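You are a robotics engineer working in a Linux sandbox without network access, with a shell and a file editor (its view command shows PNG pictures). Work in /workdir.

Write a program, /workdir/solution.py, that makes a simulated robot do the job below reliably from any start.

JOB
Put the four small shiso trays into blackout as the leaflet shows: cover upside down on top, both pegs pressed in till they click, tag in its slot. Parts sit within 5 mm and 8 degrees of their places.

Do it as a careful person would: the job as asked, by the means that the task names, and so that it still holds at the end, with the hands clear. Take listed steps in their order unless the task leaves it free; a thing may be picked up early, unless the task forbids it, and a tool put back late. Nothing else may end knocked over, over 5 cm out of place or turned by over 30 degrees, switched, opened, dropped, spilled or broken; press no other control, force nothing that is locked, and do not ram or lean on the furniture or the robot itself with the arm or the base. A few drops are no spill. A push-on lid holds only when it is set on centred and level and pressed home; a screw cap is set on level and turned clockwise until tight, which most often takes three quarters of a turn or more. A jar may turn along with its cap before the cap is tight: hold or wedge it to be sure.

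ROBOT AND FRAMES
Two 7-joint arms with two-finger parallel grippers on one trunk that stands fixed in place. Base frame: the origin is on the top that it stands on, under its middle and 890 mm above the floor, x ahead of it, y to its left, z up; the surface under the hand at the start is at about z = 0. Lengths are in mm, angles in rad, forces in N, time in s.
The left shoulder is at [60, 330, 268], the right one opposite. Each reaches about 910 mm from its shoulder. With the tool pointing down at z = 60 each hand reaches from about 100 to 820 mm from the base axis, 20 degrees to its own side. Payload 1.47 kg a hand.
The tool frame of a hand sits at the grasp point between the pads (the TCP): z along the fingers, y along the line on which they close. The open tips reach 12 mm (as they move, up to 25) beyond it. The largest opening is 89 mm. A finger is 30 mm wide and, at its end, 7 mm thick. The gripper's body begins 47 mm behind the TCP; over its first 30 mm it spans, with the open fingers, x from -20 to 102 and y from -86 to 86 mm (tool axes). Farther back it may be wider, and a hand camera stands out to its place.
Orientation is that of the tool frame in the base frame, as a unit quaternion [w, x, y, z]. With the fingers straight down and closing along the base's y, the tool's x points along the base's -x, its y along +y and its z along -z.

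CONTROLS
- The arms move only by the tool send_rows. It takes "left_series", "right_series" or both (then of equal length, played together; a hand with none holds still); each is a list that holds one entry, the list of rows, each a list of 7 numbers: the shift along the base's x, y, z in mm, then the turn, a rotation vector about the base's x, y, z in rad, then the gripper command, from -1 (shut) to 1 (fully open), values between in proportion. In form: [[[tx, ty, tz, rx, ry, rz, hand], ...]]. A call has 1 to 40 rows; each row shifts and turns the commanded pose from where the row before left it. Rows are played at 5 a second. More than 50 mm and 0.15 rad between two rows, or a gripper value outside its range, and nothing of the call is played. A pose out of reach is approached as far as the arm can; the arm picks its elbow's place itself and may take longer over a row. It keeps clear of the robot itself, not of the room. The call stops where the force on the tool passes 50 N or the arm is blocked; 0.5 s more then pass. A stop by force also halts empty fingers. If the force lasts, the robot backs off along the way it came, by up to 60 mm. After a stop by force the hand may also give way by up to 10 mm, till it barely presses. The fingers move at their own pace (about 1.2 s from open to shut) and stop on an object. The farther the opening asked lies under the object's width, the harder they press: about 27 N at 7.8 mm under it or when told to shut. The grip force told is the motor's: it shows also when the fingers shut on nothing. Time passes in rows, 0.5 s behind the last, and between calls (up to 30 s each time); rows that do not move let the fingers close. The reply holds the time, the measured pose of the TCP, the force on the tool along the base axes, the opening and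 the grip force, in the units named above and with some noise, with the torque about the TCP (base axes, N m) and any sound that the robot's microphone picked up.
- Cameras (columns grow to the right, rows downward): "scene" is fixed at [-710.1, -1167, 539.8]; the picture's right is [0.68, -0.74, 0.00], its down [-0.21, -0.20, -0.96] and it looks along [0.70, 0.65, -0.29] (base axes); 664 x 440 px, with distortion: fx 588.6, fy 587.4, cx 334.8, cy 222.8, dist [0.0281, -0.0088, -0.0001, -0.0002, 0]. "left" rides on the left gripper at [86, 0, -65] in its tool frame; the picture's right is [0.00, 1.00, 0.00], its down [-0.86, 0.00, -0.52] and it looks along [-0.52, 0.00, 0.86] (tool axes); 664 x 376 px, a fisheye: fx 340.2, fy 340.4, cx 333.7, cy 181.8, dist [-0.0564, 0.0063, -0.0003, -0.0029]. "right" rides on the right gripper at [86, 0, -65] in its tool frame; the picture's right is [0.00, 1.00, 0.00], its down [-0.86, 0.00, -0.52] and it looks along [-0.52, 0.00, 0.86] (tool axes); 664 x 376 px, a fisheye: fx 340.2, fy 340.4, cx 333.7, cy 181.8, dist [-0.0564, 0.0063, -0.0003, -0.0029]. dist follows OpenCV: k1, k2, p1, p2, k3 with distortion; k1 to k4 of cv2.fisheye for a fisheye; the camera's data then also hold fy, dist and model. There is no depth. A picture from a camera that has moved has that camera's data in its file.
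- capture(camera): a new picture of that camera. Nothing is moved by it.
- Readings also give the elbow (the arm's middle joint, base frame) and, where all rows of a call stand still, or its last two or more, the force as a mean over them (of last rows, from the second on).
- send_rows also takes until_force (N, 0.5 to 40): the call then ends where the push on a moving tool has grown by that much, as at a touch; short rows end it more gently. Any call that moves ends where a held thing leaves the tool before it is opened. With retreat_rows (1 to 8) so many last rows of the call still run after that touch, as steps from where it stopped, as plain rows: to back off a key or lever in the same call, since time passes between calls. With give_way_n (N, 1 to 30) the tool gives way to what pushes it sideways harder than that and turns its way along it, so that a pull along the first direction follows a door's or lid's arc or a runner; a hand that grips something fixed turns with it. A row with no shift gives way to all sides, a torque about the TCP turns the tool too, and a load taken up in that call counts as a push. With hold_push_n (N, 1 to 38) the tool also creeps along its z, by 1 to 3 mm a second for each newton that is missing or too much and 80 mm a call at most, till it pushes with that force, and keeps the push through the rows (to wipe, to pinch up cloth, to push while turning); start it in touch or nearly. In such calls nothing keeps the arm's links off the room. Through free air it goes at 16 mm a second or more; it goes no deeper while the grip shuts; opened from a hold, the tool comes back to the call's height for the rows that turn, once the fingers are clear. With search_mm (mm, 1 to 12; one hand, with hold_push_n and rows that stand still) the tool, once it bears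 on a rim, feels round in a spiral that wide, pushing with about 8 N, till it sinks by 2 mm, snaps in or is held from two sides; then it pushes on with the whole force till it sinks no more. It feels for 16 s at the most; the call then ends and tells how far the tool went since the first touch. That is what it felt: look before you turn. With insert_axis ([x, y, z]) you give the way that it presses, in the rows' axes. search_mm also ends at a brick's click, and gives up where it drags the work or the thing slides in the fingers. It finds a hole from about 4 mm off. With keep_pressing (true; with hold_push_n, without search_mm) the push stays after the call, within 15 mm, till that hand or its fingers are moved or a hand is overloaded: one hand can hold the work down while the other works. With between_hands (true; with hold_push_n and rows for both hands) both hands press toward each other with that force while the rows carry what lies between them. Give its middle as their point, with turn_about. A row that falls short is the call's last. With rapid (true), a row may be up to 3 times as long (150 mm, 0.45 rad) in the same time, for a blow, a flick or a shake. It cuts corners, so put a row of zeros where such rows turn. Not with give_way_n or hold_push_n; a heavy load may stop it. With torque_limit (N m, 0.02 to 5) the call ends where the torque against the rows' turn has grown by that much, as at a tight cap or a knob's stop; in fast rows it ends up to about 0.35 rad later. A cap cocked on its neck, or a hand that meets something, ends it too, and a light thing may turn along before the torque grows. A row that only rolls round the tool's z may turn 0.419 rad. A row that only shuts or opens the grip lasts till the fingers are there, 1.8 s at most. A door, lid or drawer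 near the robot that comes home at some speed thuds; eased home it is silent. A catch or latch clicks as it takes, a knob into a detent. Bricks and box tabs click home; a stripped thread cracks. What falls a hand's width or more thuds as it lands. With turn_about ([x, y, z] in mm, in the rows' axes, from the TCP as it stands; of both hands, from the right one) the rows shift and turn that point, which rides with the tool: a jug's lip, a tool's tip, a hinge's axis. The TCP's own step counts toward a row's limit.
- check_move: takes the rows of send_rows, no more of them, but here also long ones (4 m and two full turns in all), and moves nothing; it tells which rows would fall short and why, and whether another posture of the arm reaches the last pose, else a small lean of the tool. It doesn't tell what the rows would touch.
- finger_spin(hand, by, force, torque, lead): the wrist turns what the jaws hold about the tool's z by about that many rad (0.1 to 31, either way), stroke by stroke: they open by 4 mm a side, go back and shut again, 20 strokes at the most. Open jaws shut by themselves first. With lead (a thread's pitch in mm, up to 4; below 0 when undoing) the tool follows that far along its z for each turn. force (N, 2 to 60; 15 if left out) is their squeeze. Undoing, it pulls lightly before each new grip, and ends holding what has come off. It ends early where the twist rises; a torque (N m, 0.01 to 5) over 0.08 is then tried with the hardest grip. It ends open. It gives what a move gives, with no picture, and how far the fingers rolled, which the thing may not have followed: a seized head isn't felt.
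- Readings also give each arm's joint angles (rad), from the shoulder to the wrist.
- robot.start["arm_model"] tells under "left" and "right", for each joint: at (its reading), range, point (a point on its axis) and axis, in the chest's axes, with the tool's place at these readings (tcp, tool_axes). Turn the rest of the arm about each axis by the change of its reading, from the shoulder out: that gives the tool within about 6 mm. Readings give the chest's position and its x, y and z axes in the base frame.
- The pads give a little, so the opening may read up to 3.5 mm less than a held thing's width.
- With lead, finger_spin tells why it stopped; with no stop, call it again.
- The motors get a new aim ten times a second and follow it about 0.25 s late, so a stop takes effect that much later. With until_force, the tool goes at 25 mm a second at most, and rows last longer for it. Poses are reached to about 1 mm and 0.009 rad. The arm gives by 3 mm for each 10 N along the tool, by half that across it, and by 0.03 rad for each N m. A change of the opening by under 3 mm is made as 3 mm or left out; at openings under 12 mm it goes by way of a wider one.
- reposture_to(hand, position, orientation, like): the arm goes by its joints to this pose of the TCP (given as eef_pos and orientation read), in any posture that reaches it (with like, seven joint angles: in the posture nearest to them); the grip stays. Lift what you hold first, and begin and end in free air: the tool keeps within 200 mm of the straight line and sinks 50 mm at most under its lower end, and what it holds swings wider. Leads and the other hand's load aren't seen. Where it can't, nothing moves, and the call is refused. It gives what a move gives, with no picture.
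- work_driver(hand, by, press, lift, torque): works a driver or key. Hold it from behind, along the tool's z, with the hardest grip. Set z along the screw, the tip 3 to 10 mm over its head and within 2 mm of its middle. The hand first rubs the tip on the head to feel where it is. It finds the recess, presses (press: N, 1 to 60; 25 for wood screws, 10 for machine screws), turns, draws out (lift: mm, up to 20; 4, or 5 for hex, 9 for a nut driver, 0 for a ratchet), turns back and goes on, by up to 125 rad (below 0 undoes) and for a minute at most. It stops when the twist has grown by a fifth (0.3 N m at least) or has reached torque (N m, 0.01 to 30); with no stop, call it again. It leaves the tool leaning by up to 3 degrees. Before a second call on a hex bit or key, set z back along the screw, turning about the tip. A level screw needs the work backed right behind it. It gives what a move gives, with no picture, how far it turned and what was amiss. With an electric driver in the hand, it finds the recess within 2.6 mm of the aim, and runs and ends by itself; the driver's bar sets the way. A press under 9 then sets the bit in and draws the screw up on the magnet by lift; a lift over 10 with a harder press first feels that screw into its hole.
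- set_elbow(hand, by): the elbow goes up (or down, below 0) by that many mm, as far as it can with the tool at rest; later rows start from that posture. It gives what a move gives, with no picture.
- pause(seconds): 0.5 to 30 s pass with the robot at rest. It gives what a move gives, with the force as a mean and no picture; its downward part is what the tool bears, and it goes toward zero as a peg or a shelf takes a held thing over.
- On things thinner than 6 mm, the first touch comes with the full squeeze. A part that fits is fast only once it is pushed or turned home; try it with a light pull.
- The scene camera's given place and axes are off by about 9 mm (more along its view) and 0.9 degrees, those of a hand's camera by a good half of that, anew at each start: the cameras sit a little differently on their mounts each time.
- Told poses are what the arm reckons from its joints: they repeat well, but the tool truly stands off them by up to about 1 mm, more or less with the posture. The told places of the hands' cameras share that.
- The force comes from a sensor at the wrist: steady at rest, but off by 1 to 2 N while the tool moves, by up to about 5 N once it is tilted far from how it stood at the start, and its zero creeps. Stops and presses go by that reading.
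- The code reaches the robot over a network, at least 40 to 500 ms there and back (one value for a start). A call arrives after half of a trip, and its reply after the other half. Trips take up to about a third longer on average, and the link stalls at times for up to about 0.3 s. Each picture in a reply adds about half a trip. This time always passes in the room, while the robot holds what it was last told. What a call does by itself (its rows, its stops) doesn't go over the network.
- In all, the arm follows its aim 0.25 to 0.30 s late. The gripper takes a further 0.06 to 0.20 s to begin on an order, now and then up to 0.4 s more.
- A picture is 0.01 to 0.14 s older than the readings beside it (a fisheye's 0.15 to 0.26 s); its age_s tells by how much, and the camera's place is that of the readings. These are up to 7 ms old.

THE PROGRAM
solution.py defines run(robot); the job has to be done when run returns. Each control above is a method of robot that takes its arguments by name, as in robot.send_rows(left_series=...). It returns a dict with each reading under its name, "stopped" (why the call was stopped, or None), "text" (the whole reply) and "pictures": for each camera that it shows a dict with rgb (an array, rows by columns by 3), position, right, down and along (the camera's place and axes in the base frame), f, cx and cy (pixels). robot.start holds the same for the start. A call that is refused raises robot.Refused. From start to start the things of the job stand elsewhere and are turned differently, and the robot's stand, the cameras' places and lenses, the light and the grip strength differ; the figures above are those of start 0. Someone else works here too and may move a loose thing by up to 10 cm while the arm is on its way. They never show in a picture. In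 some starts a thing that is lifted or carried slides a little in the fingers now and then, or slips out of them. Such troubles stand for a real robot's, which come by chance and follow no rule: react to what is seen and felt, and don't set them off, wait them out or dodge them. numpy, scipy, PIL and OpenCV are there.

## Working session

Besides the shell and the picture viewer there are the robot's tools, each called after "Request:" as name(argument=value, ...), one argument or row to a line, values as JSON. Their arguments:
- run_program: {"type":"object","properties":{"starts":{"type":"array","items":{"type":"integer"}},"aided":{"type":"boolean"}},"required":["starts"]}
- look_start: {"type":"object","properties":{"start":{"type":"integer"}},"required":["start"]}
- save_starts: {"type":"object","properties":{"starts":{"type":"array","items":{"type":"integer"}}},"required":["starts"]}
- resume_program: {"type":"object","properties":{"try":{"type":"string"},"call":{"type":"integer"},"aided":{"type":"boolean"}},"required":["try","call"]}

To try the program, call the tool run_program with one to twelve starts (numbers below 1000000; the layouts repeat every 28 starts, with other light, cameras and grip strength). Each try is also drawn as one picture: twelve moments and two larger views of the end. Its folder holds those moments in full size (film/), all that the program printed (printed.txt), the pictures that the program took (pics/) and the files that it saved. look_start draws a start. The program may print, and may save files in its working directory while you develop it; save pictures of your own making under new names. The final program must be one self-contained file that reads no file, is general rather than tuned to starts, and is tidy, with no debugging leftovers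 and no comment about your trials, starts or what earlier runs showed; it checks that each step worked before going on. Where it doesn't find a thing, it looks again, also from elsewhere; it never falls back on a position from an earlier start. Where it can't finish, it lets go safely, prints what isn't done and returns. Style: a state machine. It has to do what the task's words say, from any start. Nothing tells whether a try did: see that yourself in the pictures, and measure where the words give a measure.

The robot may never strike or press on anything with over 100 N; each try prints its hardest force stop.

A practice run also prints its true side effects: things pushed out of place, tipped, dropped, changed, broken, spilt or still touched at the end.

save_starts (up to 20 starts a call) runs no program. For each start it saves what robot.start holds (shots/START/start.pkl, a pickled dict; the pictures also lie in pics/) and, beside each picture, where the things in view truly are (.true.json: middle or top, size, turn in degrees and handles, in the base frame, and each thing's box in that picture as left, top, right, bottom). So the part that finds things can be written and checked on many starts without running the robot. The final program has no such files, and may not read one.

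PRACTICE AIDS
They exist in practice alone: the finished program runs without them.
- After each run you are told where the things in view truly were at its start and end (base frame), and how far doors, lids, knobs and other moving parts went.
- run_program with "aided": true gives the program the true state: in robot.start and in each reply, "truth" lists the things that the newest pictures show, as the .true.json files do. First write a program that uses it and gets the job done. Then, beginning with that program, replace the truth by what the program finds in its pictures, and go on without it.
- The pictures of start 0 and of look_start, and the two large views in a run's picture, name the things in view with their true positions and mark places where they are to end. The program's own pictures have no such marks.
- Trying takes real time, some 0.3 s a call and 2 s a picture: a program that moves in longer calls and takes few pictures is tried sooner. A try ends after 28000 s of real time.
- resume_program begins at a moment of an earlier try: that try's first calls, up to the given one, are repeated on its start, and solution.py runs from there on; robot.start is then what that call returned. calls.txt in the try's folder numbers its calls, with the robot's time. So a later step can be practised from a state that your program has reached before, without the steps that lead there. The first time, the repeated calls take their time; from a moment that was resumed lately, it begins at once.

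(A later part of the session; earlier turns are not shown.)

```bash
cd /workdir && cat src/e_eyes.py
```

```text
# ---------------------------------------------------------------- seeing

Edges = collections.namedtuple("Edges", "points steps offsets strengths")

LOOKALIKES = {"peg": (*SEATS, *PEGS, "leaflet"), "cover": ("leaflet",), "bottle": ("tray", "leaflet"), "leaflet": ("board",),
              "board": ("cover",)}


class View:
    """A picture of a hand's camera; `mounts` holds for each hand how its camera sits off the place told."""

    def __init__(self, picture, arm, mounts):
        self.picture, self.side, self.mounts, self.f = picture, arm.side, mounts, picture["f"]
        self.rgb = picture["rgb"].astype(np.float32) / 255
        self.told = arm.pose[0] + arm.pose[1] @ CAMERA_PLACE, np.column_stack([picture[axis] for axis in ("right", "down", "along")])
        self.clear = self.mask_robot(arm)

    @property
    def pose(self):
        return compose(self.told, self.mounts[self.side])

    def project(self, points):
        (eye, axes), lens = self.pose, self.picture
        x, y, z = np.moveaxis((points - eye) @ axes, -1, 0)
        aside = np.hypot(x, y) + 1e-9
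        angle = np.minimum(np.arctan2(aside, z), 1.3)
        bent = angle * np.polyval([*lens["dist"][3::-1], 1], angle * angle) / aside
        return np.stack([lens["f"] * x * bent + lens["cx"], lens["fy"] * y * bent + lens["cy"]], -1).astype(np.float32)

    def sample(self, image, points):
        """Values of an image at points (rows, columns, 3) of the room."""
        return cv2.remap(image, self.project(points), None, cv2.INTER_LINEAR)

    def blot(self, mask, spheres):
        eye, axes = self.pose
        local = (spheres[:, :3] - eye) @ axes
        for centre, radius, pixel in zip(local, spheres[:, 3], self.project(spheres[:, :3])):
            distance = np.linalg.norm(centre)
            if distance > 1.5 * radius and centre[2] > 0.3 * distance:
                cv2.circle(mask, pixel.round().astype(int).tolist(), int(self.f * np.arcsin(radius / distance)), 0, -1)

    def mask_robot(self, arm):
        """1 where the picture shows neither the robot nor the dark rim of the lens."""
        mask = np.zeros(self.rgb.shape[:2], np.float32)
        cv2.circle(mask, (int(self.picture["cx"]), int(self.picture["cy"])), int(self.f * 0.99), 1, -1)
        mask[[0, -1]] = mask[:, [0, -1]] = 0
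        self.blot(mask, np.column_stack(arm.other.body(shape=hand_spheres(arm.other.opening))))
        self.blot(mask, np.column_stack(arm.body())[:10])
        gap, tip, (position, axes) = arm.opening / 2, tip_length(arm.opening), arm.pose
        for s in (1, -1):
            for finger in (block((-15.5, 15.5), (s * (gap - 0.5), s * (gap + 8)), (tip + 0.5, tip - 12)),
                           block((-15.5, 15.5), (s * (gap - 0.5), s * (gap + 14)), (tip - 10, tip - 42)),
                           block((-14, 14), (s * (gap + 2), s * (gap + 22)), (tip - 38, tip - 62))):
                cv2.fillConvexPoly(mask, cv2.convexHull(self.project(finger @ axes.T + position).round().astype(np.int32)), 0)
        return mask

    def unexplained(self, scene, name):
        """The clear part of the picture, less what shows things that could be taken for the named one."""
        mask = self.clear.copy()
        for other in LOOKALIKES.get(kind(name), ()):
            if other in scene:
                points = np.vstack([solid.outline((self.pose[0] - scene[other][0]) @ scene[other][1], 0.03)[0] for solid in SHAPES[other]])
                points = points @ scene[other][1].T + scene[other][0]
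                points = points[(points - self.pose[0]) @ self.pose[1][:, 2] > 0]
                if len(points):
                    cv2.fillConvexPoly(mask, cv2.convexHull(self.project(points).round().astype(np.int32)), 0)
        return mask

    def sharpness(self, points):
        """The weight of this view for points: 1 at 400 mm, more from nearer by."""
        return 400 ** 2 / ((points - self.pose[0]) ** 2).sum(-1)

    def depths(self, scene, names, points):
        """How far the rays toward points go till they meet one of the named things."""
        eye = self.pose[0]
        rays, depths = unit(points - eye), np.full(len(points), np.inf)
        for name in names:
            position, axes = scene[name]
            for solid in SHAPES.get(name, ()):
                depths = np.minimum(depths, solid.depths((eye - position) @ axes, rays @ axes))
        return depths

    def outline(self, scene, name):
        """The outline of a thing as far as it should show: points, their steps of one pixel outward, and the piece of each."""
        eye, (position, axes) = self.pose[0], scene[name]
        found = [(*solid.outline((eye - position) @ axes, 2.5 / self.f), k) for k, solid in enumerate(SHAPES[name]) if solid.colour]
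        points, normals = (np.vstack([part[j] for part in found]) @ axes.T for j in (0, 1))
        points, pieces = points + position, np.concatenate([np.full(len(part[0]), part[2]) for part in found])
        distances = np.linalg.norm(points - eye, axis=1)
        steps = normals * distances[:, None] / self.f
        shows = self.sample(self.clear, points[:, None] + steps[:, None] * vec(-3, 3)[:, None]).min(1) > 0.99
        others = [other for other in scene if other != name]
        for offset in (-1.5, 2):
            shows[shows] = self.depths(scene, others, (points + steps * offset)[shows]) > distances[shows] - 1.5
        limits = np.where(np.array([solid.stands_out for solid in SHAPES[name]])[pieces], distances - 1.5, np.inf)
        for k, solid in enumerate(SHAPES[name]):
            shows &= (pieces == k) | (solid.depths((eye - position) @ axes, unit(points + steps * 2 - eye) @ axes) >= limits)
        return points[shows], steps[shows], pieces[shows]

    def edges(self, scene, name, reach):
        """For each point of the outline, the best fitting edge within `reach` pixels: how far out it lies and how clear it is."""
        points, steps, pieces = self.outline(scene, name)
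        offsets, strengths = np.zeros((2, len(points)))
        along = np.arange(-reach - 4, reach + 4.1, 0.5)
        for k in np.unique(pieces):
            rows = np.flatnonzero(pieces == k)
            profile = self.sample(self.rgb, points[rows, None] + steps[rows, None] * along[:, None])
            inside = cv2.blur(likeness(SHAPES[name][k].colour, profile), (5, 1))
            fall = np.minimum(inside[:, 5:-11] - inside[:, 11:-5], 1)
            contrast = np.linalg.norm(profile[:, 7:-9] - profile[:, 9:-7], axis=2)
            fitness = fall * contrast / (contrast + 0.1) * (1 - 0.4 * (along[8:-8] / reach) ** 2)
            best = fitness.argmax(1)
            window = profile[np.arange(len(rows))[:, None], best[:, None] + np.arange(3, 14)]
            swing = window[:, 1:3].mean(1) - window[:, 8:10].mean(1)
            slope = np.maximum(np.einsum("nkc,nc->nk", window[:, :-2] - window[:, 2:], swing), 0) ** 2
            offsets[rows] = along[best + 8] + slope @ np.arange(-2, 2.1, 0.5) / (slope.sum(1) + 1e-12)
            strengths[rows] = ramp(fall[np.arange(len(rows)), best], 0.12, 0.45)
        return Edges(points, steps, offsets, strengths)


def nudged(pose, twist):
    return pose[0] + twist[:3], turn(twist[3:]) @ pose[1]


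def twist_to(pose, goal):
    return np.r_[goal[0] - pose[0], rotvec(goal[1] @ pose[1].T)]


def stiffness(shifts, turns, axes=np.eye(3)):
    """How firmly a pose is known, from its spread along (mm) and about (degrees) the axes."""
    return np.kron(np.diag([1, 0]), axes / np.square(shifts) @ axes.T) + np.kron(np.diag([0, 1]), axes / np.square(vec(*turns) * DEG) @ axes.T)


MOUNT_STIFFNESS = stiffness((4, 4, 8), (0.5, 0.5, 0.5))
EDGE_NOISE = 1.2


def adjust(scene, views, beliefs, reaches, calibrate=False):
    """Moves things till their outlines fit the edges in the views. `beliefs` gives a pose and its stiffness for each of them.

    With `calibrate`, the cameras' mounts are fitted too."""
    mounts = views[0].mounts if calibrate else {}
    poses, beliefs = collections.ChainMap(scene, mounts), beliefs | dict.fromkeys(mounts, (level([0, 0, 0], 0), MOUNT_STIFFNESS))
    columns = {name: slice(6 * k, 6 * k + 6) for k, name in enumerate(beliefs)}
    firmness = block_diag(*(firm for _, firm in beliefs.values()))
    for reach in reaches:
        rates, offsets, strengths = [], [], []
        for view, name in itertools.product(views, beliefs.keys() & scene.keys()):
            edges, (eye, _), told = view.edges(scene, name, reach), view.pose, view.told[1]
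            normals = edges.steps / (edges.steps ** 2).sum(1, keepdims=True)
            rate = np.zeros((len(normals), len(firmness)))
            rate[:, columns[name]] = np.hstack([normals, np.cross(edges.points - scene[name][0], normals)])
            if calibrate:
                rate[:, columns[view.side]] = -np.hstack([normals @ told, np.cross(edges.points - eye, normals) @ told])
            rates.append(rate), offsets.append(edges.offsets), strengths.append(edges.strengths)
        rates, offsets, strengths = np.vstack(rates), np.concatenate(offsets), np.concatenate(strengths)
        pull = firmness @ np.concatenate([twist_to(poses[name], pose) for name, (pose, _) in beliefs.items()])
        twists = np.zeros(len(pull))
        for scale in np.geomspace(reach, 0.5 + reach / 12, 5):
            weighted = rates.T * strengths / (1 + ((offsets - rates @ twists) / scale) ** 2) ** 2 / EDGE_NOISE ** 2
            twists = np.linalg.solve(weighted @ rates + firmness, weighted @ offsets + pull)
        for name in beliefs:
            (mounts if name in mounts else scene)[name] = nudged(poses[name], twists[columns[name]])


def support(scene, views, name):
    """How many points of a thing's outline lie on an edge, and how many should."""
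    edges = [view.edges(scene, name, 2) for view in views]
    return sum(e.strengths @ np.exp(-(e.offsets / 1.4) ** 2) for e in edges), sum(len(e.offsets) for e in edges)


def probes(name, pose, band):
    """Points just inside (weight 1) and outside (weight -1) of a thing's outline as seen from above."""
    eye, colour, found = (Z * 5000 - pose[0]) @ pose[1], SHAPES[name][0].colour, []
    for solid in SHAPES[name]:
        if solid.colour == colour:
            points, normals = solid.outline(eye, 1.5 * band / 5000)
            rays = unit(points + normals * band / 2 - eye)
            free = np.all([np.isinf(other.depths(eye, rays)) for other in SHAPES[name] if other.colour == colour], 0)
            found += [np.column_stack([(points - normals * sign * band / 2) @ pose[1].T + pose[0], np.full(len(points), sign)])[free] for sign in (1, -1)]
    return np.vstack(found)


def peaks(scene, views, name, stance, centre, half, count):
    """Poses, turned from a stance about the vertical, at which the views show a thing's colour within its outline."""
    band, period = SEARCH[kind(name)]
    step, colour = band / 2, SHAPES[name][0].colour
    points = probes(name, stance, band)
    size = np.linalg.norm(points[:, :2], axis=1).max()
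    pad = int(size / step) + 2
    xs, ys = (np.arange(-(h // step) - pad, h // step + pad + 1) * step + c for c, h in zip(centre, half))
    masks = [view.unexplained(scene, name) for view in views]
    images = [np.dstack([np.minimum(likeness(colour, view.rgb), 1.2) * mask, mask]) for view, mask in zip(views, masks)]
    maps, heights = {}, np.round(points[:, 2] / (2 * band)) * 2 * band
    for z in np.unique(heights):
        grid = np.stack(np.meshgrid(xs, ys, [points[heights == z, 2].mean()], indexing="ij"), -1)[:, :, 0]
        total = sum(view.sample(image, grid) * view.sharpness(grid)[..., None] for view, image in zip(views, images))
        usual = total[..., 0].sum() / (total[..., 1].sum() + 1e-6)
        maps[z] = cv2.blur((total[..., 0] + 0.05 * usual) / (total[..., 1] + 0.05), (2, 2)).astype(np.float32)
    yaws = np.linspace(0, period, int(period * size / band) + 1, endpoint=False)
    votes = np.zeros((len(yaws), len(xs) - 2 * pad, len(ys) - 2 * pad), np.float32)
    for vote, yaw in zip(votes, yaws):
        cells = np.ceil(points[:, :3] @ turn(Z * yaw).T / step).astype(int) + pad
        for (i, j, _), z, weight in zip(cells, heights, points[:, 3]):
            (np.add if weight > 0 else np.subtract)(vote, maps[z][i:i + vote.shape[0], j:j + vote.shape[1]], out=vote)
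    best, found = votes.max(0) / len(points) * 2, []
    while len(found) < count and best.max() > 0.12:
        i, j = np.unravel_index(best.argmax(), best.shape)
        found.append(compose(level([xs[i + pad], ys[j + pad], 0], yaws[votes[:, i, j].argmax()]), stance))
        best[max(i - 6, 0):i + 7, max(j - 6, 0):j + 7] = 0
    return found


# For each kind: the width of the outline's band in a search, and the turn after which the outline is about the same.
SEARCH = {"board": (8, 2 * np.pi), "leaflet": (20, 2 * np.pi), "bottle": (10, 2 * np.pi), "tray": (12, np.pi / 2), "cover": (12, np.pi / 2),
          "pot": (8, np.pi / 2), "peg": (5, 2 * np.pi)}
LYING = np.column_stack([Z, -Y, X])
STANCES = {"cover": [level([0, 0, 48], 0), (Z * 8, TURNED_OVER[1]), (Z * 48, TURNED_OVER[1])], "tray": [level([0, 0, 48], 0)], "pot": [level([0, 0, 8], 0)], "board": [level([138, -320, 8], 0)],
           "peg": [(Z * 17, LYING), level([0, 0, 29], 0), (Z * 26, TURNED_OVER[1]), level([0, 0, 58], 0), (Z * 97, LYING)]}
TABLE = vec(330, 0), vec(400, 850)
WIDE, NARROW = (12, 7, 4, 2.5, 2), (4, 2.5, 2)
Sighting = collections.namedtuple("Sighting", "pose hits count")


def merit(sighting):
    return sighting.hits / (sighting.count + 8)


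def worth(sighting):
    return 1.5 * sighting.hits - 0.5 * sighting.count


class Eyes:
    """Finds the things in the pictures of the hands' cameras and keeps the scene up to date."""

    def __init__(self, link, scene):
        self.link, self.scene = link, scene
        self.mounts = dict.fromkeys(SIDES, level([0, 0, 0], 0))

    def picture(self, arm):
        self.link.rest()
        return View(self.link.robot.capture(camera=arm.side)["pictures"][arm.side], arm, self.mounts)

    def fit(self, name, views, pose, firmness, reaches):
        trial = Scene(self.scene, **{name: pose})
        adjust(trial, views, {name: (pose, firmness)}, reaches)
        return Sighting(trial[name], *support(trial, views, name))

    def flat(self, name, pose, loose=8.0):
        """The stiffness of a thing that lies flat."""
        if kind(name) in SMALL and stands(pose):
            return stiffness((loose, loose, 4), (1, 1, 1))
        return stiffness((loose, loose, 0.5), (0.15, 0.15, loose * (3 if kind(name) in SMALL else 1)))

    def sight(self, name, views, pose, reaches=WIDE):
        """Fits a thing near a pose: as lying flat or, if that fits much better, as tilted."""
        rest = self.scene.resting(name, pose)
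        flat = self.fit(name, views, rest, self.flat(name, rest), reaches)
        if merit(flat) > 0.8 or kind(name) not in ("pot", "cover", "peg"):
            return flat
        lean = 15 if kind(name) == "peg" else 5
        tilted = self.fit(name, views, pose if apart(pose, rest) > 3 else flat.pose, stiffness((8, 8, 5), (lean,) * 3), reaches)
        return tilted if merit(tilted) > 1.1 * merit(flat) + 0.02 else flat

    def search(self, name, views, region=TABLE):
        """The best sighting of a thing within a region (middle, half sides), if it is a convincing one."""
        others = Scene({other: pose for other, pose in self.scene.items() if other != name})
        period, found = SEARCH[kind(name)][1], []
        for stance in STANCES.get(kind(name), [level([0, 0, 0], 0)]):
            for pose in peaks(others, views, name, stance, *region, 4 if kind(name) in ("peg", "board", "bottle") else 2):
                rest = others.resting(name, pose)
                first = self.fit(name, views, rest, self.flat(name, rest), WIDE[:3])
                turns = np.arange(0, 2 * np.pi - 0.1, period) if kind(name) != "pot" and merit(first) > 0.25 else [0]
                found += [self.sight(name, views, (first.pose[0], turn(Z * angle) @ first.pose[1]), WIDE[1:]) for angle in turns]
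            if found and max(map(merit, found)) > 0.75:
                break
        self.found = sorted(found, key=worth)[::-1]
        return max(found, key=worth, default=None)

    def calibrate(self, views):
        """Fits the cameras' mounts together with all things that are known."""
        beliefs = {name: (pose, stiffness((8, 8, 3), (3, 3, 8)) if apart(pose, self.scene.resting(name, pose)) > 2.5 else self.flat(name, pose))
                   for name, pose in self.scene.items() if name in ("board", "tray", "cover", *SEATS)}
        adjust(self.scene, views, beliefs, WIDE, calibrate=True)
```

```bash
cd /workdir && cat src/c_parts.py src/g_job.py
```

```text
# ---------------------------------------------------------------- the parts
# Watering tray ("tray") and cover: origin in the middle of the rim plane, z out of the open side,
# ears along y; the tray's slot lies toward +x. Small tray ("pot"): origin under its middle.
# Peg: origin under the head, z toward the head's top. Tag: origin at the stem's end, x across the plate.

BOARD_TOP = 8.0
TRAY_DEPTH, EAR_END, EAR_WIDTH, EAR_THICK, HOLE, SLOT = 40.0, 147.0, 25.5, 6.0, 134.0, 131.0
SEATS = {"orange": (1, -1), "blue": (1, 1), "purple": (-1, -1), "pink": (-1, 1)}
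SEAT_OFFSET, SEAT_DEPTH = 54.8, 34.0
PEGS = ("peg 1", "peg 2")
PIVOT = vec(0, HOLE, -EAR_THICK / 2)
KNOB_WIDTH, HEAD_WIDTH, HEAD_LENGTH, SHANK_LENGTH, STEM_LENGTH, TAG_THICK = 18.0, 18.0, 18.0, 18.0, 22.5, 3.0
TURNED_OVER = (np.zeros(3), np.diag([-1.0, 1.0, -1.0]))

COVER_SPHERES = np.array([(x, y, -20, 22) for x in np.linspace(-98, 98, 6) for y in np.linspace(-98, 98, 6)]
                         + [(0, HOLE, -3, 13), (0, -HOLE, -3, 13)])
POT_SPHERES = np.array([(x, y, 20, 20) for x in (-35, 0, 35) for y in (-35, 0, 35)], float)
PEG_SPHERES = np.array([(0, 0, -12, 6.0)])
TAG_SPHERES = np.array([(0, 0, 5, 5), (0, -14, 36, 10), (0, 14, 36, 10)], float)


def placed(spheres, pose):
    return np.column_stack([spheres[:, :3] @ pose[1].T + pose[0], spheres[:, 3]])


def spun(pose, angle):
    """The pose turned about its own z."""
    return pose[0], pose[1] @ turn(Z * angle)


def fingers_at(tip, along, closing, width):
    """The tool pose that has the finger tips at a point when they are `width` apart."""
    return tip - along * tip_length(width), tool_axes(along, closing)


def ear_grasp(angle, sign, reach=8.0, offset=6.0):
    """Across the round ear at +y; set off the middle of the pads, it lets the cover turn from 35 to -90 degrees.

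    At 0 the fingers point along the ear; at positive angles the wrist is on the open side."""
    along, across = -Y * np.cos(angle) - Z * np.sin(angle), Z * np.cos(angle) - Y * np.sin(angle)
    return fingers_at(PIVOT + along * reach + across * offset, along, X * sign, EAR_WIDTH)


def knob_grasp(tilt, sign):
    along = -Z * np.cos(tilt) - X * np.sin(tilt)
    return fingers_at(Z * 56 + along * (8 - 10 * np.sin(tilt)), along, Y * sign, KNOB_WIDTH)


def corner_grasp(corner, tilt, closing, width):
    """Fingers that lean by `tilt` toward +x, with the lower corner of their ends at a point."""
    along, across = -Z * np.cos(tilt) - X * np.sin(tilt), X * np.cos(tilt) - Z * np.sin(tilt)
    return fingers_at(corner - across * 15, along, closing, width)


def standing_peg_grasp(tilt, sign):
    return corner_grasp(vec(np.interp(tilt / DEG, [0, 45], [15, 5]), 0, 2.5), tilt, Y * sign, HEAD_WIDTH)


def lying_peg_grasp(tilt, sign):
    """Across the head of a peg whose x points up, with the fingers clear of the top under it."""
    return corner_grasp(vec(30 * np.cos(tilt) - 7.2, 0, np.interp(tilt / DEG, [32, 45], [10.5, 13]) - 30 * np.sin(tilt)), tilt, Y * sign, HEAD_WIDTH)


def peg_outline(angle):
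    """How far a lying peg reaches either way along a level line at `angle` to its cross direction."""
    reach = np.array([(y, z) for y in (-9, 9) for z in (0, HEAD_LENGTH)] + [(0, -SHANK_LENGTH)]) @ vec(np.cos(angle), np.sin(angle))
    return reach.min(), reach.max()


def peg_pinch(angle, offset, tilt, sign):
    """Fingers that close on a lying peg along such a line, set off sideways from the middle of its head."""
    closing, side = Y * np.cos(angle) + Z * np.sin(angle), Z * np.cos(angle) - Y * np.sin(angle)
    ground = closing * np.mean(peg_outline(angle)) + side * 9 * side[2] - X * 9, np.column_stack([-side, closing, X])
    return compose(ground, corner_grasp(vec(15 - tilt / DEG / 3 + offset, 0, 2), tilt, Y * sign, HEAD_WIDTH))


def peg_press(tilt, sign):
    """Shut fingers on the head's top."""
    return corner_grasp(vec(0 if tilt else 15, 0, HEAD_LENGTH), tilt, Y * sign, 0)


def tag_grasp(tilt, sign):
    """On the upper half of the plate, which stands clear of the cover's skirt."""
    corner = vec(np.interp(tilt / DEG, [0, 20, 62], [15, 10, -5]), 0, 37.5)
    return compose(level([0, 0, 0], 90 * DEG), corner_grasp(corner, tilt, Y * sign, 3))


def raised(pivot, facing, angle):
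    """The cover held at `pivot`, turned by `angle` from open side up; half way its open side looks toward `facing`."""
    ear = -facing * np.cos(angle) + Z * np.sin(angle)
    normal = facing * np.sin(angle) + Z * np.cos(angle)
    axes = np.column_stack([np.cross(ear, normal), ear, normal])
    return pivot - axes @ PIVOT, axes


def stands(pose):
    return pose[1][2, 2] > 0.85


def kind(name):
    return "pot" if name in SEATS else name.split()[0]


LEAFLET_LEAN = turn(Y * 28 * DEG)
SHELL = [Box((0, 0, -6), (240, 240, 12), 3), Box((0, 0, -14), (215, 215, 28), 6), Box((0, 0, -20), (209, 209, 40), 6)]
EARS = Box((0, 0, -3), (25, 292, 6))
BOARD = Box((0, 0, -4), (320, 920, 8))
SHELVES = [Box((620, y, 500), (500, 700, 1400)) for y in (-900, 900)]
BULK = {"unseen": [Box((450, 0, 130), (600, 2200, 300)), *[box.placed(level([320, 0, 0], 0)) for box in SHELVES]],
        "board": [BOARD, Box((-138, 285, 10), (24, 100, 22)), Box((-138, 400, 13), (20, 32, 26)), *SHELVES],
        "leaflet": [Box(LEAFLET_LEAN @ vec(52, 0, 155), (120, 440, 320), 0, LEAFLET_LEAN)],
        "bottle": [Box((0, 0, 100), (104, 104, 280), 40)],
        "tray": SHELL, "cover": SHELL,
        "pot": [Box((0, 0, 22), (107, 107, 44), 8), Box((0, 0, 50), (18, 18, 26), 4)],
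        "peg": [Box((0, 0, 9), (18, 18, 18), 5), Box((0, 0, -9), (8, 8, 18), 3)],
        "tag": [Box((0, 0, 36), (4, 46, 28))]}

SMALL, FOOT = {"peg": HEAD_WIDTH, "tag": TAG_THICK}, {"tray": TRAY_DEPTH, "cover": TRAY_DEPTH, "board": BOARD_TOP}
# Tops that things lie on: whose it is, its half sides, its z and the kinds that it bears.
TOPS = [("board", (160, 460), 0, ("tray", "cover", "pot", *SMALL)), ("tray", (100, 100), -SEAT_DEPTH, ("pot",)),
        ("tray", (100, 100), 0, ("cover",)), ("cover", (103, 103), -TRAY_DEPTH, SMALL)]


class Scene(dict):
    """The pose of each thing as last seen, and where the parts belong."""

    def floor(self, name, point):
        """Height of the top on which a thing would lie at a point."""
        heights = [0.0]
        for other, half, z, bears in TOPS:
            if other in self and kind(name) in bears and (np.abs((point - self[other][0]) @ self[other][1])[:2] < half).all():
                heights.append(self[other][0][2] + self[other][1][2, 2] * z)
        return max(heights)

    def resting(self, name, pose):
        """The nearest pose in which a thing lies flat on the top under it. Small parts that stand keep their height."""
        (position, axes), small = pose, kind(name) in SMALL
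        if small and abs(axes[2, 2]) < 0.7:
            along = unit(axes[:, 2] * [1, 1, 0])
            return at_height((position, np.column_stack([Z, np.cross(along, Z), along])), self.floor(name, position) + SMALL[kind(name)] / 2)
        upright = level(position, yaw_of(pose))
        if axes[2, 2] < 0:
            return at_height((position, upright[1] @ np.diag([1.0, -1.0, -1.0])), self.floor(name, position) + HEAD_LENGTH * small)
        return upright if small else at_height(upright, self.floor(name, position) + FOOT.get(name, 0))

    def seat(self, colour):
        return compose(self["tray"], level([*vec(*SEATS[colour]) * SEAT_OFFSET, -SEAT_DEPTH], 0))

    def lid(self):
        return compose(self["tray"], TURNED_OVER)

    def hole(self, end):
        """The pose of a peg that is home; its x points away from the tray."""
        return compose(self["tray"], level([0, end * HOLE, EAR_THICK], end * 90 * DEG))

    def rack(self, end):
        """The pose of a peg in one of the two holes of the board's peg rack."""
        return compose(self["board"], level([-138, 285 + 30 * end, 21], 0))

    def slot(self):
        return compose(self["tray"], level([SLOT, 0, -STEM_LENGTH], 0))

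    def offset(self, name, place):
        """Where a part is in the frame of a place, and by how much it is tilted and turned against it."""
        position, axes = compose(inverse(place), self[name])
        return position, np.arccos(np.clip(axes[2, 2], -1, 1)), bearing(axes[:, 0])

    def seated(self, colour):
        position, tilt, twist = self.offset(colour, self.seat(colour))
        return np.abs(position).max() < 3.5 and tilt < 4 * DEG and abs(wrap(twist, 90 * DEG)) < 5 * DEG

    def cover_hole(self, end):
        """The top of the hole in that ear of the laid cover which is nearer to the tray's."""
        holes = [self["cover"][0] + self["cover"][1] @ vec(0, y, -EAR_THICK) for y in (HOLE, -HOLE)]
        return min(holes, key=lambda hole: np.linalg.norm(hole - self.hole(end)[0]))

    def covered(self, slack):
        """Whether the cover lies upside down on the tray, with its holes within `slack` of the tray's."""
        position, tilt, _ = self.offset("cover", self.lid())
        return tilt < 6 * DEG and abs(position[2]) < 9 and all(np.linalg.norm((self.cover_hole(e) - self.hole(e)[0])[:2]) < slack for e in (1, -1))

    def peg_in(self, place):
        """The peg that stands in a hole, if there is one."""
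        for name in PEGS:
            position, tilt, _ = self.offset(name, place)
            if np.linalg.norm(position[:2]) < 6 and position[2] < 11 and tilt < 20 * DEG:
                return name
        return None

    def tagged(self):
        position, tilt, twist = self.offset("tag", self.slot())
        return np.abs(position).max() < 4 and tilt < 8 * DEG and abs(wrap(twist, np.pi)) < 8 * DEG

    def obstacles(self, *without):
        """Boxes for all things but the named ones; "ears" names the ears of tray and cover."""
        ears = [] if "ears" in without else [EARS]
        return [box.placed(self[name]) for name in self if name not in without
                for box in BULK[kind(name)] + (ears if name in ("tray", "cover") else [])]


# ---------------------------------------------------------------- the job

MOST_TRIES, MOST_TROUBLES = 9, 30
DRAG_REACH, DRAG_DEPTH = 60.0, 5.0
ROUND_HOPS = [Z * 0] + [heading(angle * DEG) * r for r, step in ((2.3, 60), (4.4, 40)) for angle in range(0, 360, step)]
SLOT_HOPS = [vec(x, y, 0) for y in (0, 2, -2, 4, -4) for x in (0, 1.3, -1.3, 2.6, -2.6)]
ALL_ROUND, ASLANT = range(0, 360, 45), (50, 40, 25)
# Views of the left hand, mirrored for the right one: x, y, azimuth of the camera.
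OVERVIEW = [(330, 580, 180), (350, 420, 90), (330, 180, 180), (350, 0, -90)]


class Job:
    """The state machine: each state does one step, checks it and returns the next state."""

    def __init__(self, robot):
        self.link, self.scene = Link(robot), Scene(unseen=level([0, 0, 0], 0))
        self.planner, self.eyes = Planner(self.link, self.scene), Eyes(self.link, self.scene)
        self.done, self.tries = set(), collections.Counter()
        self.part = None    # the part that is being worked on
        self.plan = None    # the plan within whose path a hand is
        self.trail = []     # poses and postures that lead back to where the held part was taken

    def run(self):
        state, troubles = self.raise_hands, 0
        while state:
            try:
                state = state()
            except Trouble as trouble:
                print(f"{state.__name__}: {type(trouble).__name__}: {trouble}")
                troubles += 1
                if isinstance(trouble, Lost):
                    self.part = str(trouble)
                if isinstance(trouble, Slipped):
                    self.trail = []
                if state == self.give_up:
                    return
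                state = self.give_up if troubles > MOST_TROUBLES else self.choose if isinstance(trouble, Moved) else self.recover

    # ------------------------------------------------------------ states

    def raise_hands(self):
        for arm in self.planner.arms:
            arm.move(at_height(arm.pose, max(arm.pose[0][2], 360)))
        return self.survey

    def survey(self):
        """Looks over the whole top with both hands and finds the things on it."""
        pictures = []
        for arm, side in zip(self.planner.arms, (1, -1)):
            for x, y, azimuth in OVERVIEW:
                plans = self.planner.view([arm], vec(x, y * side, 0), 470, [azimuth * side + a for a in (0, 20, -20)], (0, 10))
                if plans:
                    pictures.append(self.eyes.picture(self.enter(plans).arm))
        self.eyes.find(pictures)
        return self.calibrate

    def calibrate(self):
        """Each hand sees the same thing from near by and from several sides, which shows how its camera sits."""
        for arm in self.planner.arms:
            distances = {name: np.linalg.norm((self.scene[name][0] - arm.chain.base)[:2]) for name in ("tray", *SEATS, "cover")}
            name = min(distances, key=lambda name: abs(distances[name] - 350) - 150 * (name == "tray"))
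            for azimuth in (0, 120, 240):
                plans = self.planner.view([arm], self.scene[name][0], 240, range(azimuth, azimuth + 80, 25), (12, 25, 0))
                if plans:
                    self.eyes.review(self.eyes.picture(self.enter(plans).arm))
        return self.choose

    def choose(self):
        """The first step of the leaflet that is not done."""
        scene = self.scene
        unpressed = [name for name in (scene.peg_in(scene.hole(end)) for end in (1, -1)) if name and name not in self.done]
        steps = [(colour, self.seat_pot) for colour in SEATS] + [("pots", self.check_pots), ("cover", self.lay_cover)]
        steps += [(name, self.press_peg) for name in unpressed] + [(name, self.place_peg) for name in PEGS]
        steps += [("tag", self.insert_tag), ("all", self.check_all)]
        for self.part, state in steps:
            if self.part not in self.done:
                self.tries[self.part, state] += 1
                return state if self.tries[self.part, state] <= MOST_TRIES else self.give_up
        return self.finish

    def seat_pot(self):
        colour = self.part
        plan = self.enter(self.planner.pot(colour))
        arm, path = plan.arm, self.take(plan, KNOB_WIDTH)
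        self.carry(path[2], step=25)
        self.carry(*path[3:5])
        target = self.aim(plan, 5, "tray")
        self.carry(shifted(target, Z * 13), step=20, within=0.5)
        for hop in ROUND_HOPS[:7]:
            arm.move(shifted(target, hop + Z * 13))
            arm.feel(shifted(target, hop - Z * 3), 3, step=2)
            if arm.pose[0][2] - target[0][2] < 3.5:
                break
        else:
            raise Trouble(f"the {colour} tray does not sink into its place")
        self.scene[colour] = compose(arm.pose, inverse(self.grasp))
        self.release()
        self.look(arm, "tray", colour)
        return self.judge(self.scene.seated(colour))

    def check_pots(self):
        self.examine("tray", *SEATS)
        self.done -= {colour for colour in SEATS if not self.scene.seated(colour)}
        return self.judge(self.done >= set(SEATS))

    def lay_cover(self):
        if self.scene.covered(DRAG_REACH):
            return self.judge(True)
        lay_downs = self.planner.lay_downs()
        plans = self.planner.cover(lay_downs)
        if not plans and stands(self.scene["cover"]):
            return self.shift_cover
        plan = self.enter(plans)
        arm, path = plan.arm, self.take(plan, EAR_WIDTH)
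        self.carry(*path[2:RAISED + 1], step=20, angle=0.08)
        self.carry(*path[RAISED + 1:TRIPPED], step=25, angle=0.1)
        lift = Z * self.gauge_hang(arm, path[TRIPPED])
        self.carry(shifted(path[TRIPPED], lift))
        self.trail = []
        arm.move(*(shifted(pose, lift) for pose in path[TRIPPED + 1:-2]), between(path[-3], path[-2], 0.75), step=15, angle=0.06)
        arm.feel(shifted(path[-2], -Z * 3), 4, step=2)
        self.scene["cover"] = compose(arm.pose, inverse(ear_grasp(plan.choice.arguments[5] - 90 * DEG, plan.choice.arguments[0])))
        self.release()
        self.examine("tray", "cover", slants=ASLANT)
        self.examine("tray", "cover")
        return self.judge(self.scene.covered(DRAG_REACH))

    def shift_cover(self):
        plan = self.enter(self.planner.cover_shift(self.planner.lay_downs()))
        arm, path = plan.arm, self.take(plan, EAR_WIDTH)
        self.carry(*path[2:5], step=20, angle=0.08)
        self.carry(shifted(path[5], Z * 15), step=15)
        arm.feel(shifted(path[5], -Z * 3), 4, step=2)
        self.scene["cover"] = compose(path[5], inverse(self.grasp))
        self.release()
        self.examine("cover")
        return self.choose

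    def place_peg(self):
        """Stands a peg in a free hole of the tray, or else moves one to where that is easier."""
        scene, planner = self.scene, self.planner
        loose = [name for name in PEGS if name not in self.done]
        ends = [end for end in (1, -1) if not scene.peg_in(scene.hole(end))]
        holes = {end: lambda end=end: scene.hole(end) for end in ends}
        racks = [lambda end=end: scene.rack(end) for end in (1, -1) if not scene.peg_in(scene.rack(end))]
        direct = [(name, end, pairs) for name in loose for end in ends if (pairs := planner.peg(name, holes[end]))]
        direct.sort(key=lambda way: -cost_of(way[2][0]) if stands(scene[way[0]]) else cost_of(way[2][0]))
        if direct and (stands(scene[direct[0][0]]) or cost_of(direct[0][2][0]) < EASY_PEG):
            return self.peg_to_tray(*direct[0])
        for goals, shift in ((holes.values(), True), (racks, False), (racks, True)):
            for self.part, goal in itertools.product(loose, goals):
                pairs = [] if stands(scene[self.part]) else (planner.peg_shift if shift else planner.peg)(self.part, goal)
                if pairs:
                    return self.shift_peg(pairs) if shift else self.peg_to_rack(pairs)
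        if direct:
            return self.peg_to_tray(*direct[0])
        raise Unreachable("no way to take a peg")

    def shift_peg(self, pairs):
        place = self.fetch(pairs, pairs[0][0].opening - 8)
        self.carry(shifted(place.path[1], Z * 12), step=20)
        place.arm.feel(shifted(place.path[1], -Z * 4), 3, step=2)
        self.scene[self.part] = compose(place.path[1], inverse(self.grasp))
        self.release()
        self.look(place.arm, self.part)
        return self.choose

    def peg_to_rack(self, pairs):
        place = self.fetch(pairs, HEAD_WIDTH)
        self.seek(shifted(self.aim(place, 1, "board"), Z * (SHANK_LENGTH - PEG_PROUD)), SHANK_LENGTH - 2, ROUND_HOPS)
        self.release()
        self.look(place.arm, self.part)
        return self.choose

    def peg_to_tray(self, name, end, pairs):
        """Puts the peg's point into the cover's hole, draws that over the tray's hole and lets the peg in."""
        self.part = name
        place = self.fetch(pairs, HEAD_WIDTH)
        rim = shifted(self.aim(place, 1, "tray", "cover"), Z * (SHANK_LENGTH - EAR_THICK - PEG_PROUD))
        if not self.scene.covered(DRAG_REACH):
            self.done.discard("cover")
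            raise Trouble("the cover is out of place")
        offset = self.scene.cover_hole(end) - self.scene.hole(end)[0]
        hop = self.seek(shifted(rim, offset + Z * EAR_THICK), DRAG_DEPTH, ROUND_HOPS)
        rim = shifted(rim, hop / 2)
        place.arm.move(shifted(rim, Z * (1.5 + max(0, offset[2]))), step=5)
        self.seek(rim, 5.5, ROUND_HOPS)
        self.release()
        self.look(place.arm, "tray", "cover", name)
        return self.choose

    def press_peg(self):
        name, scene = self.part, self.scene
        end = 1 if scene.peg_in(scene.hole(1)) == name else -1
        plan = self.enter(self.planner.press(name, end))
        arm, home = plan.arm, plan.path[1]
        arm.move(shifted(home, Z * 18), step=20, within=0.5)
        touched = arm.feel(shifted(home, -Z * 3), 3, step=1.5)
        proud = arm.pose[0][2] - home[0][2]
        if touched and (proud < 2.5 or proud < 11 and arm.press(30)):
            self.done.add(name)
        self.release()
        self.look(arm, "tray", "cover", name)
        return self.choose

    def insert_tag(self):
        place = self.fetch(self.planner.tag(), TAG_THICK)
        home = self.aim(place, 1, "tray")
        self.seek(shifted(home, Z * STEM_LENGTH), STEM_LENGTH + 1, [self.scene["tray"][1] @ hop for hop in SLOT_HOPS])
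        if place.arm.pose[0][2] > home[0][2] + 2:
            place.arm.feel(shifted(place.arm.pose, Z * (home[0][2] - 1 - place.arm.pose[0][2])), 8, step=1.5)
        self.scene["tag"] = self.scene.slot()
        self.release()
        self.look(place.arm, "tray", "tag")
        return self.judge(self.scene.tagged())

    def check_all(self):
        scene = self.scene
        self.examine("tray", "cover", "tag", *PEGS, slants=ASLANT)
        self.done &= {*SEATS, "pots", "cover", *(scene.peg_in(scene.hole(end)) for end in (1, -1)), scene.tagged() and "tag"}
        return self.judge(scene.covered(5) and self.done >= {"tag", *PEGS})

    def recover(self):
        """Puts back what is held, draws the hand away and looks for the part again."""
        self.let_go()
        self.examine(self.part if self.part in self.scene else "tray")
        return self.choose

    def finish(self):
        for arm in self.planner.arms:
            self.park(arm)
        print("The blackout set is complete.")

    def give_up(self):
        print("Not done:", ", ".join(name for name in (*SEATS, "cover", *PEGS, "tag") if name not in self.done) or "the last check")
        self.let_go()

    # ------------------------------------------------------------ moves that the states share

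    def judge(self, worked):
        if worked:
            self.done.add(self.part)
        return self.choose

    def park(self, arm):
        arm.reposture(PARKED, self.scene.obstacles())

    def enter(self, plans):
        """Parks the other arm and brings a hand to the beginning of the first plan that it can get to."""
        for plan in plans[:5]:
            arm = plan.arm
            try:
                if not self.trail:
                    self.plan = None
                    self.park(arm.other)
                    if abs(arm.asked - plan.opening) > 3:
                        arm.grip(plan.opening)
                arm.reposture(plan.entry, self.scene.obstacles(*([self.part] if self.trail else [])))
                arm.move(plan.path[0])
            except Unreachable as reason:
                print(reason)
                continue
            self.plan = plan
            return plan
        raise Unreachable(f"no clear way for {self.part}")

    def look(self, arm, *names):
        self.eyes.look(arm, names, self.part if self.trail else None)
        self.scene.update({colour: self.scene.seat(colour) for colour in SEATS if colour in self.done and colour not in names})

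    def examine(self, *names, slants=(0, 13, 25)):
        """Looks at things from above the first of them."""
        self.look(self.enter(self.planner.view(self.planner.arms, self.scene[names[0]][0], 330, ALL_ROUND, slants)).arm, *names)

    def take(self, plan, width):
        """Looks at the part once more and grips it; returns the path as it then is."""
        arm = plan.arm
        self.look(arm, self.part)
        path = plan.renewed()
        arm.move(path[0], shifted(path[1], Z * 25), within=0.5)
        if arm.feel(path[1], 5, step=5) and arm.miss(path[1]) > 3:
            raise Trouble(f"the fingers met something above {self.part}")
        if abs(arm.grip(0) - width) > 3.5 or arm.opening < 1.2:
            raise Trouble(f"the fingers missed {self.part}")
        self.grasp = compose(inverse(self.scene[self.part]), path[1])
        arm.load = placed(LOADS[kind(self.part)], inverse(self.grasp))
        self.trail = [path[1]]
        return path

    def carry(self, *poses, **pace):
        self.plan.arm.move(*poses, **pace)
        self.trail += poses

    def fetch(self, pairs, width):
        """Takes a small part and brings it over its goal; returns the plan for setting it down."""
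        pick = self.enter(list(dict.fromkeys(pick for pick, _ in pairs)))
        self.carry(self.take(pick, width)[2], step=15)
        self.trail.append(pick.arm.posture)
        place = self.enter([place for first, place in pairs if first is pick])
        self.trail.append(place.path[0])
        return place

    def aim(self, plan, index, *names):
        """Looks at the held part and its goal; returns the pose of that index, corrected for how the part lies in the hand."""
        self.scene[self.part] = compose(plan.arm.pose, inverse(self.grasp))
        self.look(plan.arm, *names, self.part)
        target = compose(compose(plan.choice()[index], inverse(self.grasp)), compose(inverse(self.scene[self.part]), plan.arm.pose))
        if apart(target, plan.path[index]) > 30:
            raise Trouble(f"{self.part} or its goal has moved")
        self.grasp = compose(inverse(self.scene[self.part]), plan.arm.pose)
        return target

    def seek(self, rim, depth, hops):
        """Lets the held part into a hole, `depth` below the pose in which its end is level with the rim.

        Where it bears on the rim it tries beside that; returns the hop that let it in."""
        arm = self.plan.arm
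        if arm.pose[0][2] > rim[0][2] + 20:
            self.carry(shifted(rim, Z * 12), step=20)
            if arm.feel(shifted(rim, Z * 2), 3, step=3):
                rim = at_height(rim, arm.pose[0][2])
        for hop in hops:
            arm.move(shifted(rim, hop + Z * 1.5), within=0.6)
            if not arm.feel(shifted(rim, hop - Z * depth), 5, step=1.5) or arm.pose[0][2] < rim[0][2] - 2.5:
                self.scene[self.part] = compose(arm.pose, inverse(self.grasp))
                return hop
            arm.move(shifted(rim, hop + Z * 1.5))
        raise Trouble(f"{self.part} does not find its hole")

    def gauge_hang(self, arm, trip):
        """Touches the top with the hanging cover's lower ear; tells by how much the hand has to stay above its plan."""
        if not arm.feel(shifted(trip, -Z * 52), 3, step=5):
            raise Trouble("the cover does not reach the top")
        gaps = arm.pose[0][2] - trip[0][2] + (self.scene["tray"][0][2] - TRIP_OVERLAP - vec(BOARD_TOP, 0)) - 1.2
        return float(np.clip(min(gaps, key=abs), -4, 4))

    def release(self):
        arm, self.trail = self.plan.arm, []
        arm.load = NO_LOAD
        arm.grip(self.plan.opening)
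        arm.move(shifted(arm.pose, Z * READY), step=25)

    def let_go(self):
        """Takes a held part back the way it came, then opens the hand and lifts it."""
        if not self.plan:
            return
        arm = self.plan.arm
        while self.trail:
            station = self.trail.pop()
            if not self.trail:
                arm.feel(station, 4, step=5)
                self.scene[self.part] = compose(arm.pose, inverse(self.grasp))
            elif isinstance(station, np.ndarray):
                arm.reposture(station, self.scene.obstacles(self.part))
            else:
                arm.move(station, step=25, angle=0.1)
        self.release()
        self.plan = None


def run(robot):
    Job(robot).run()
```

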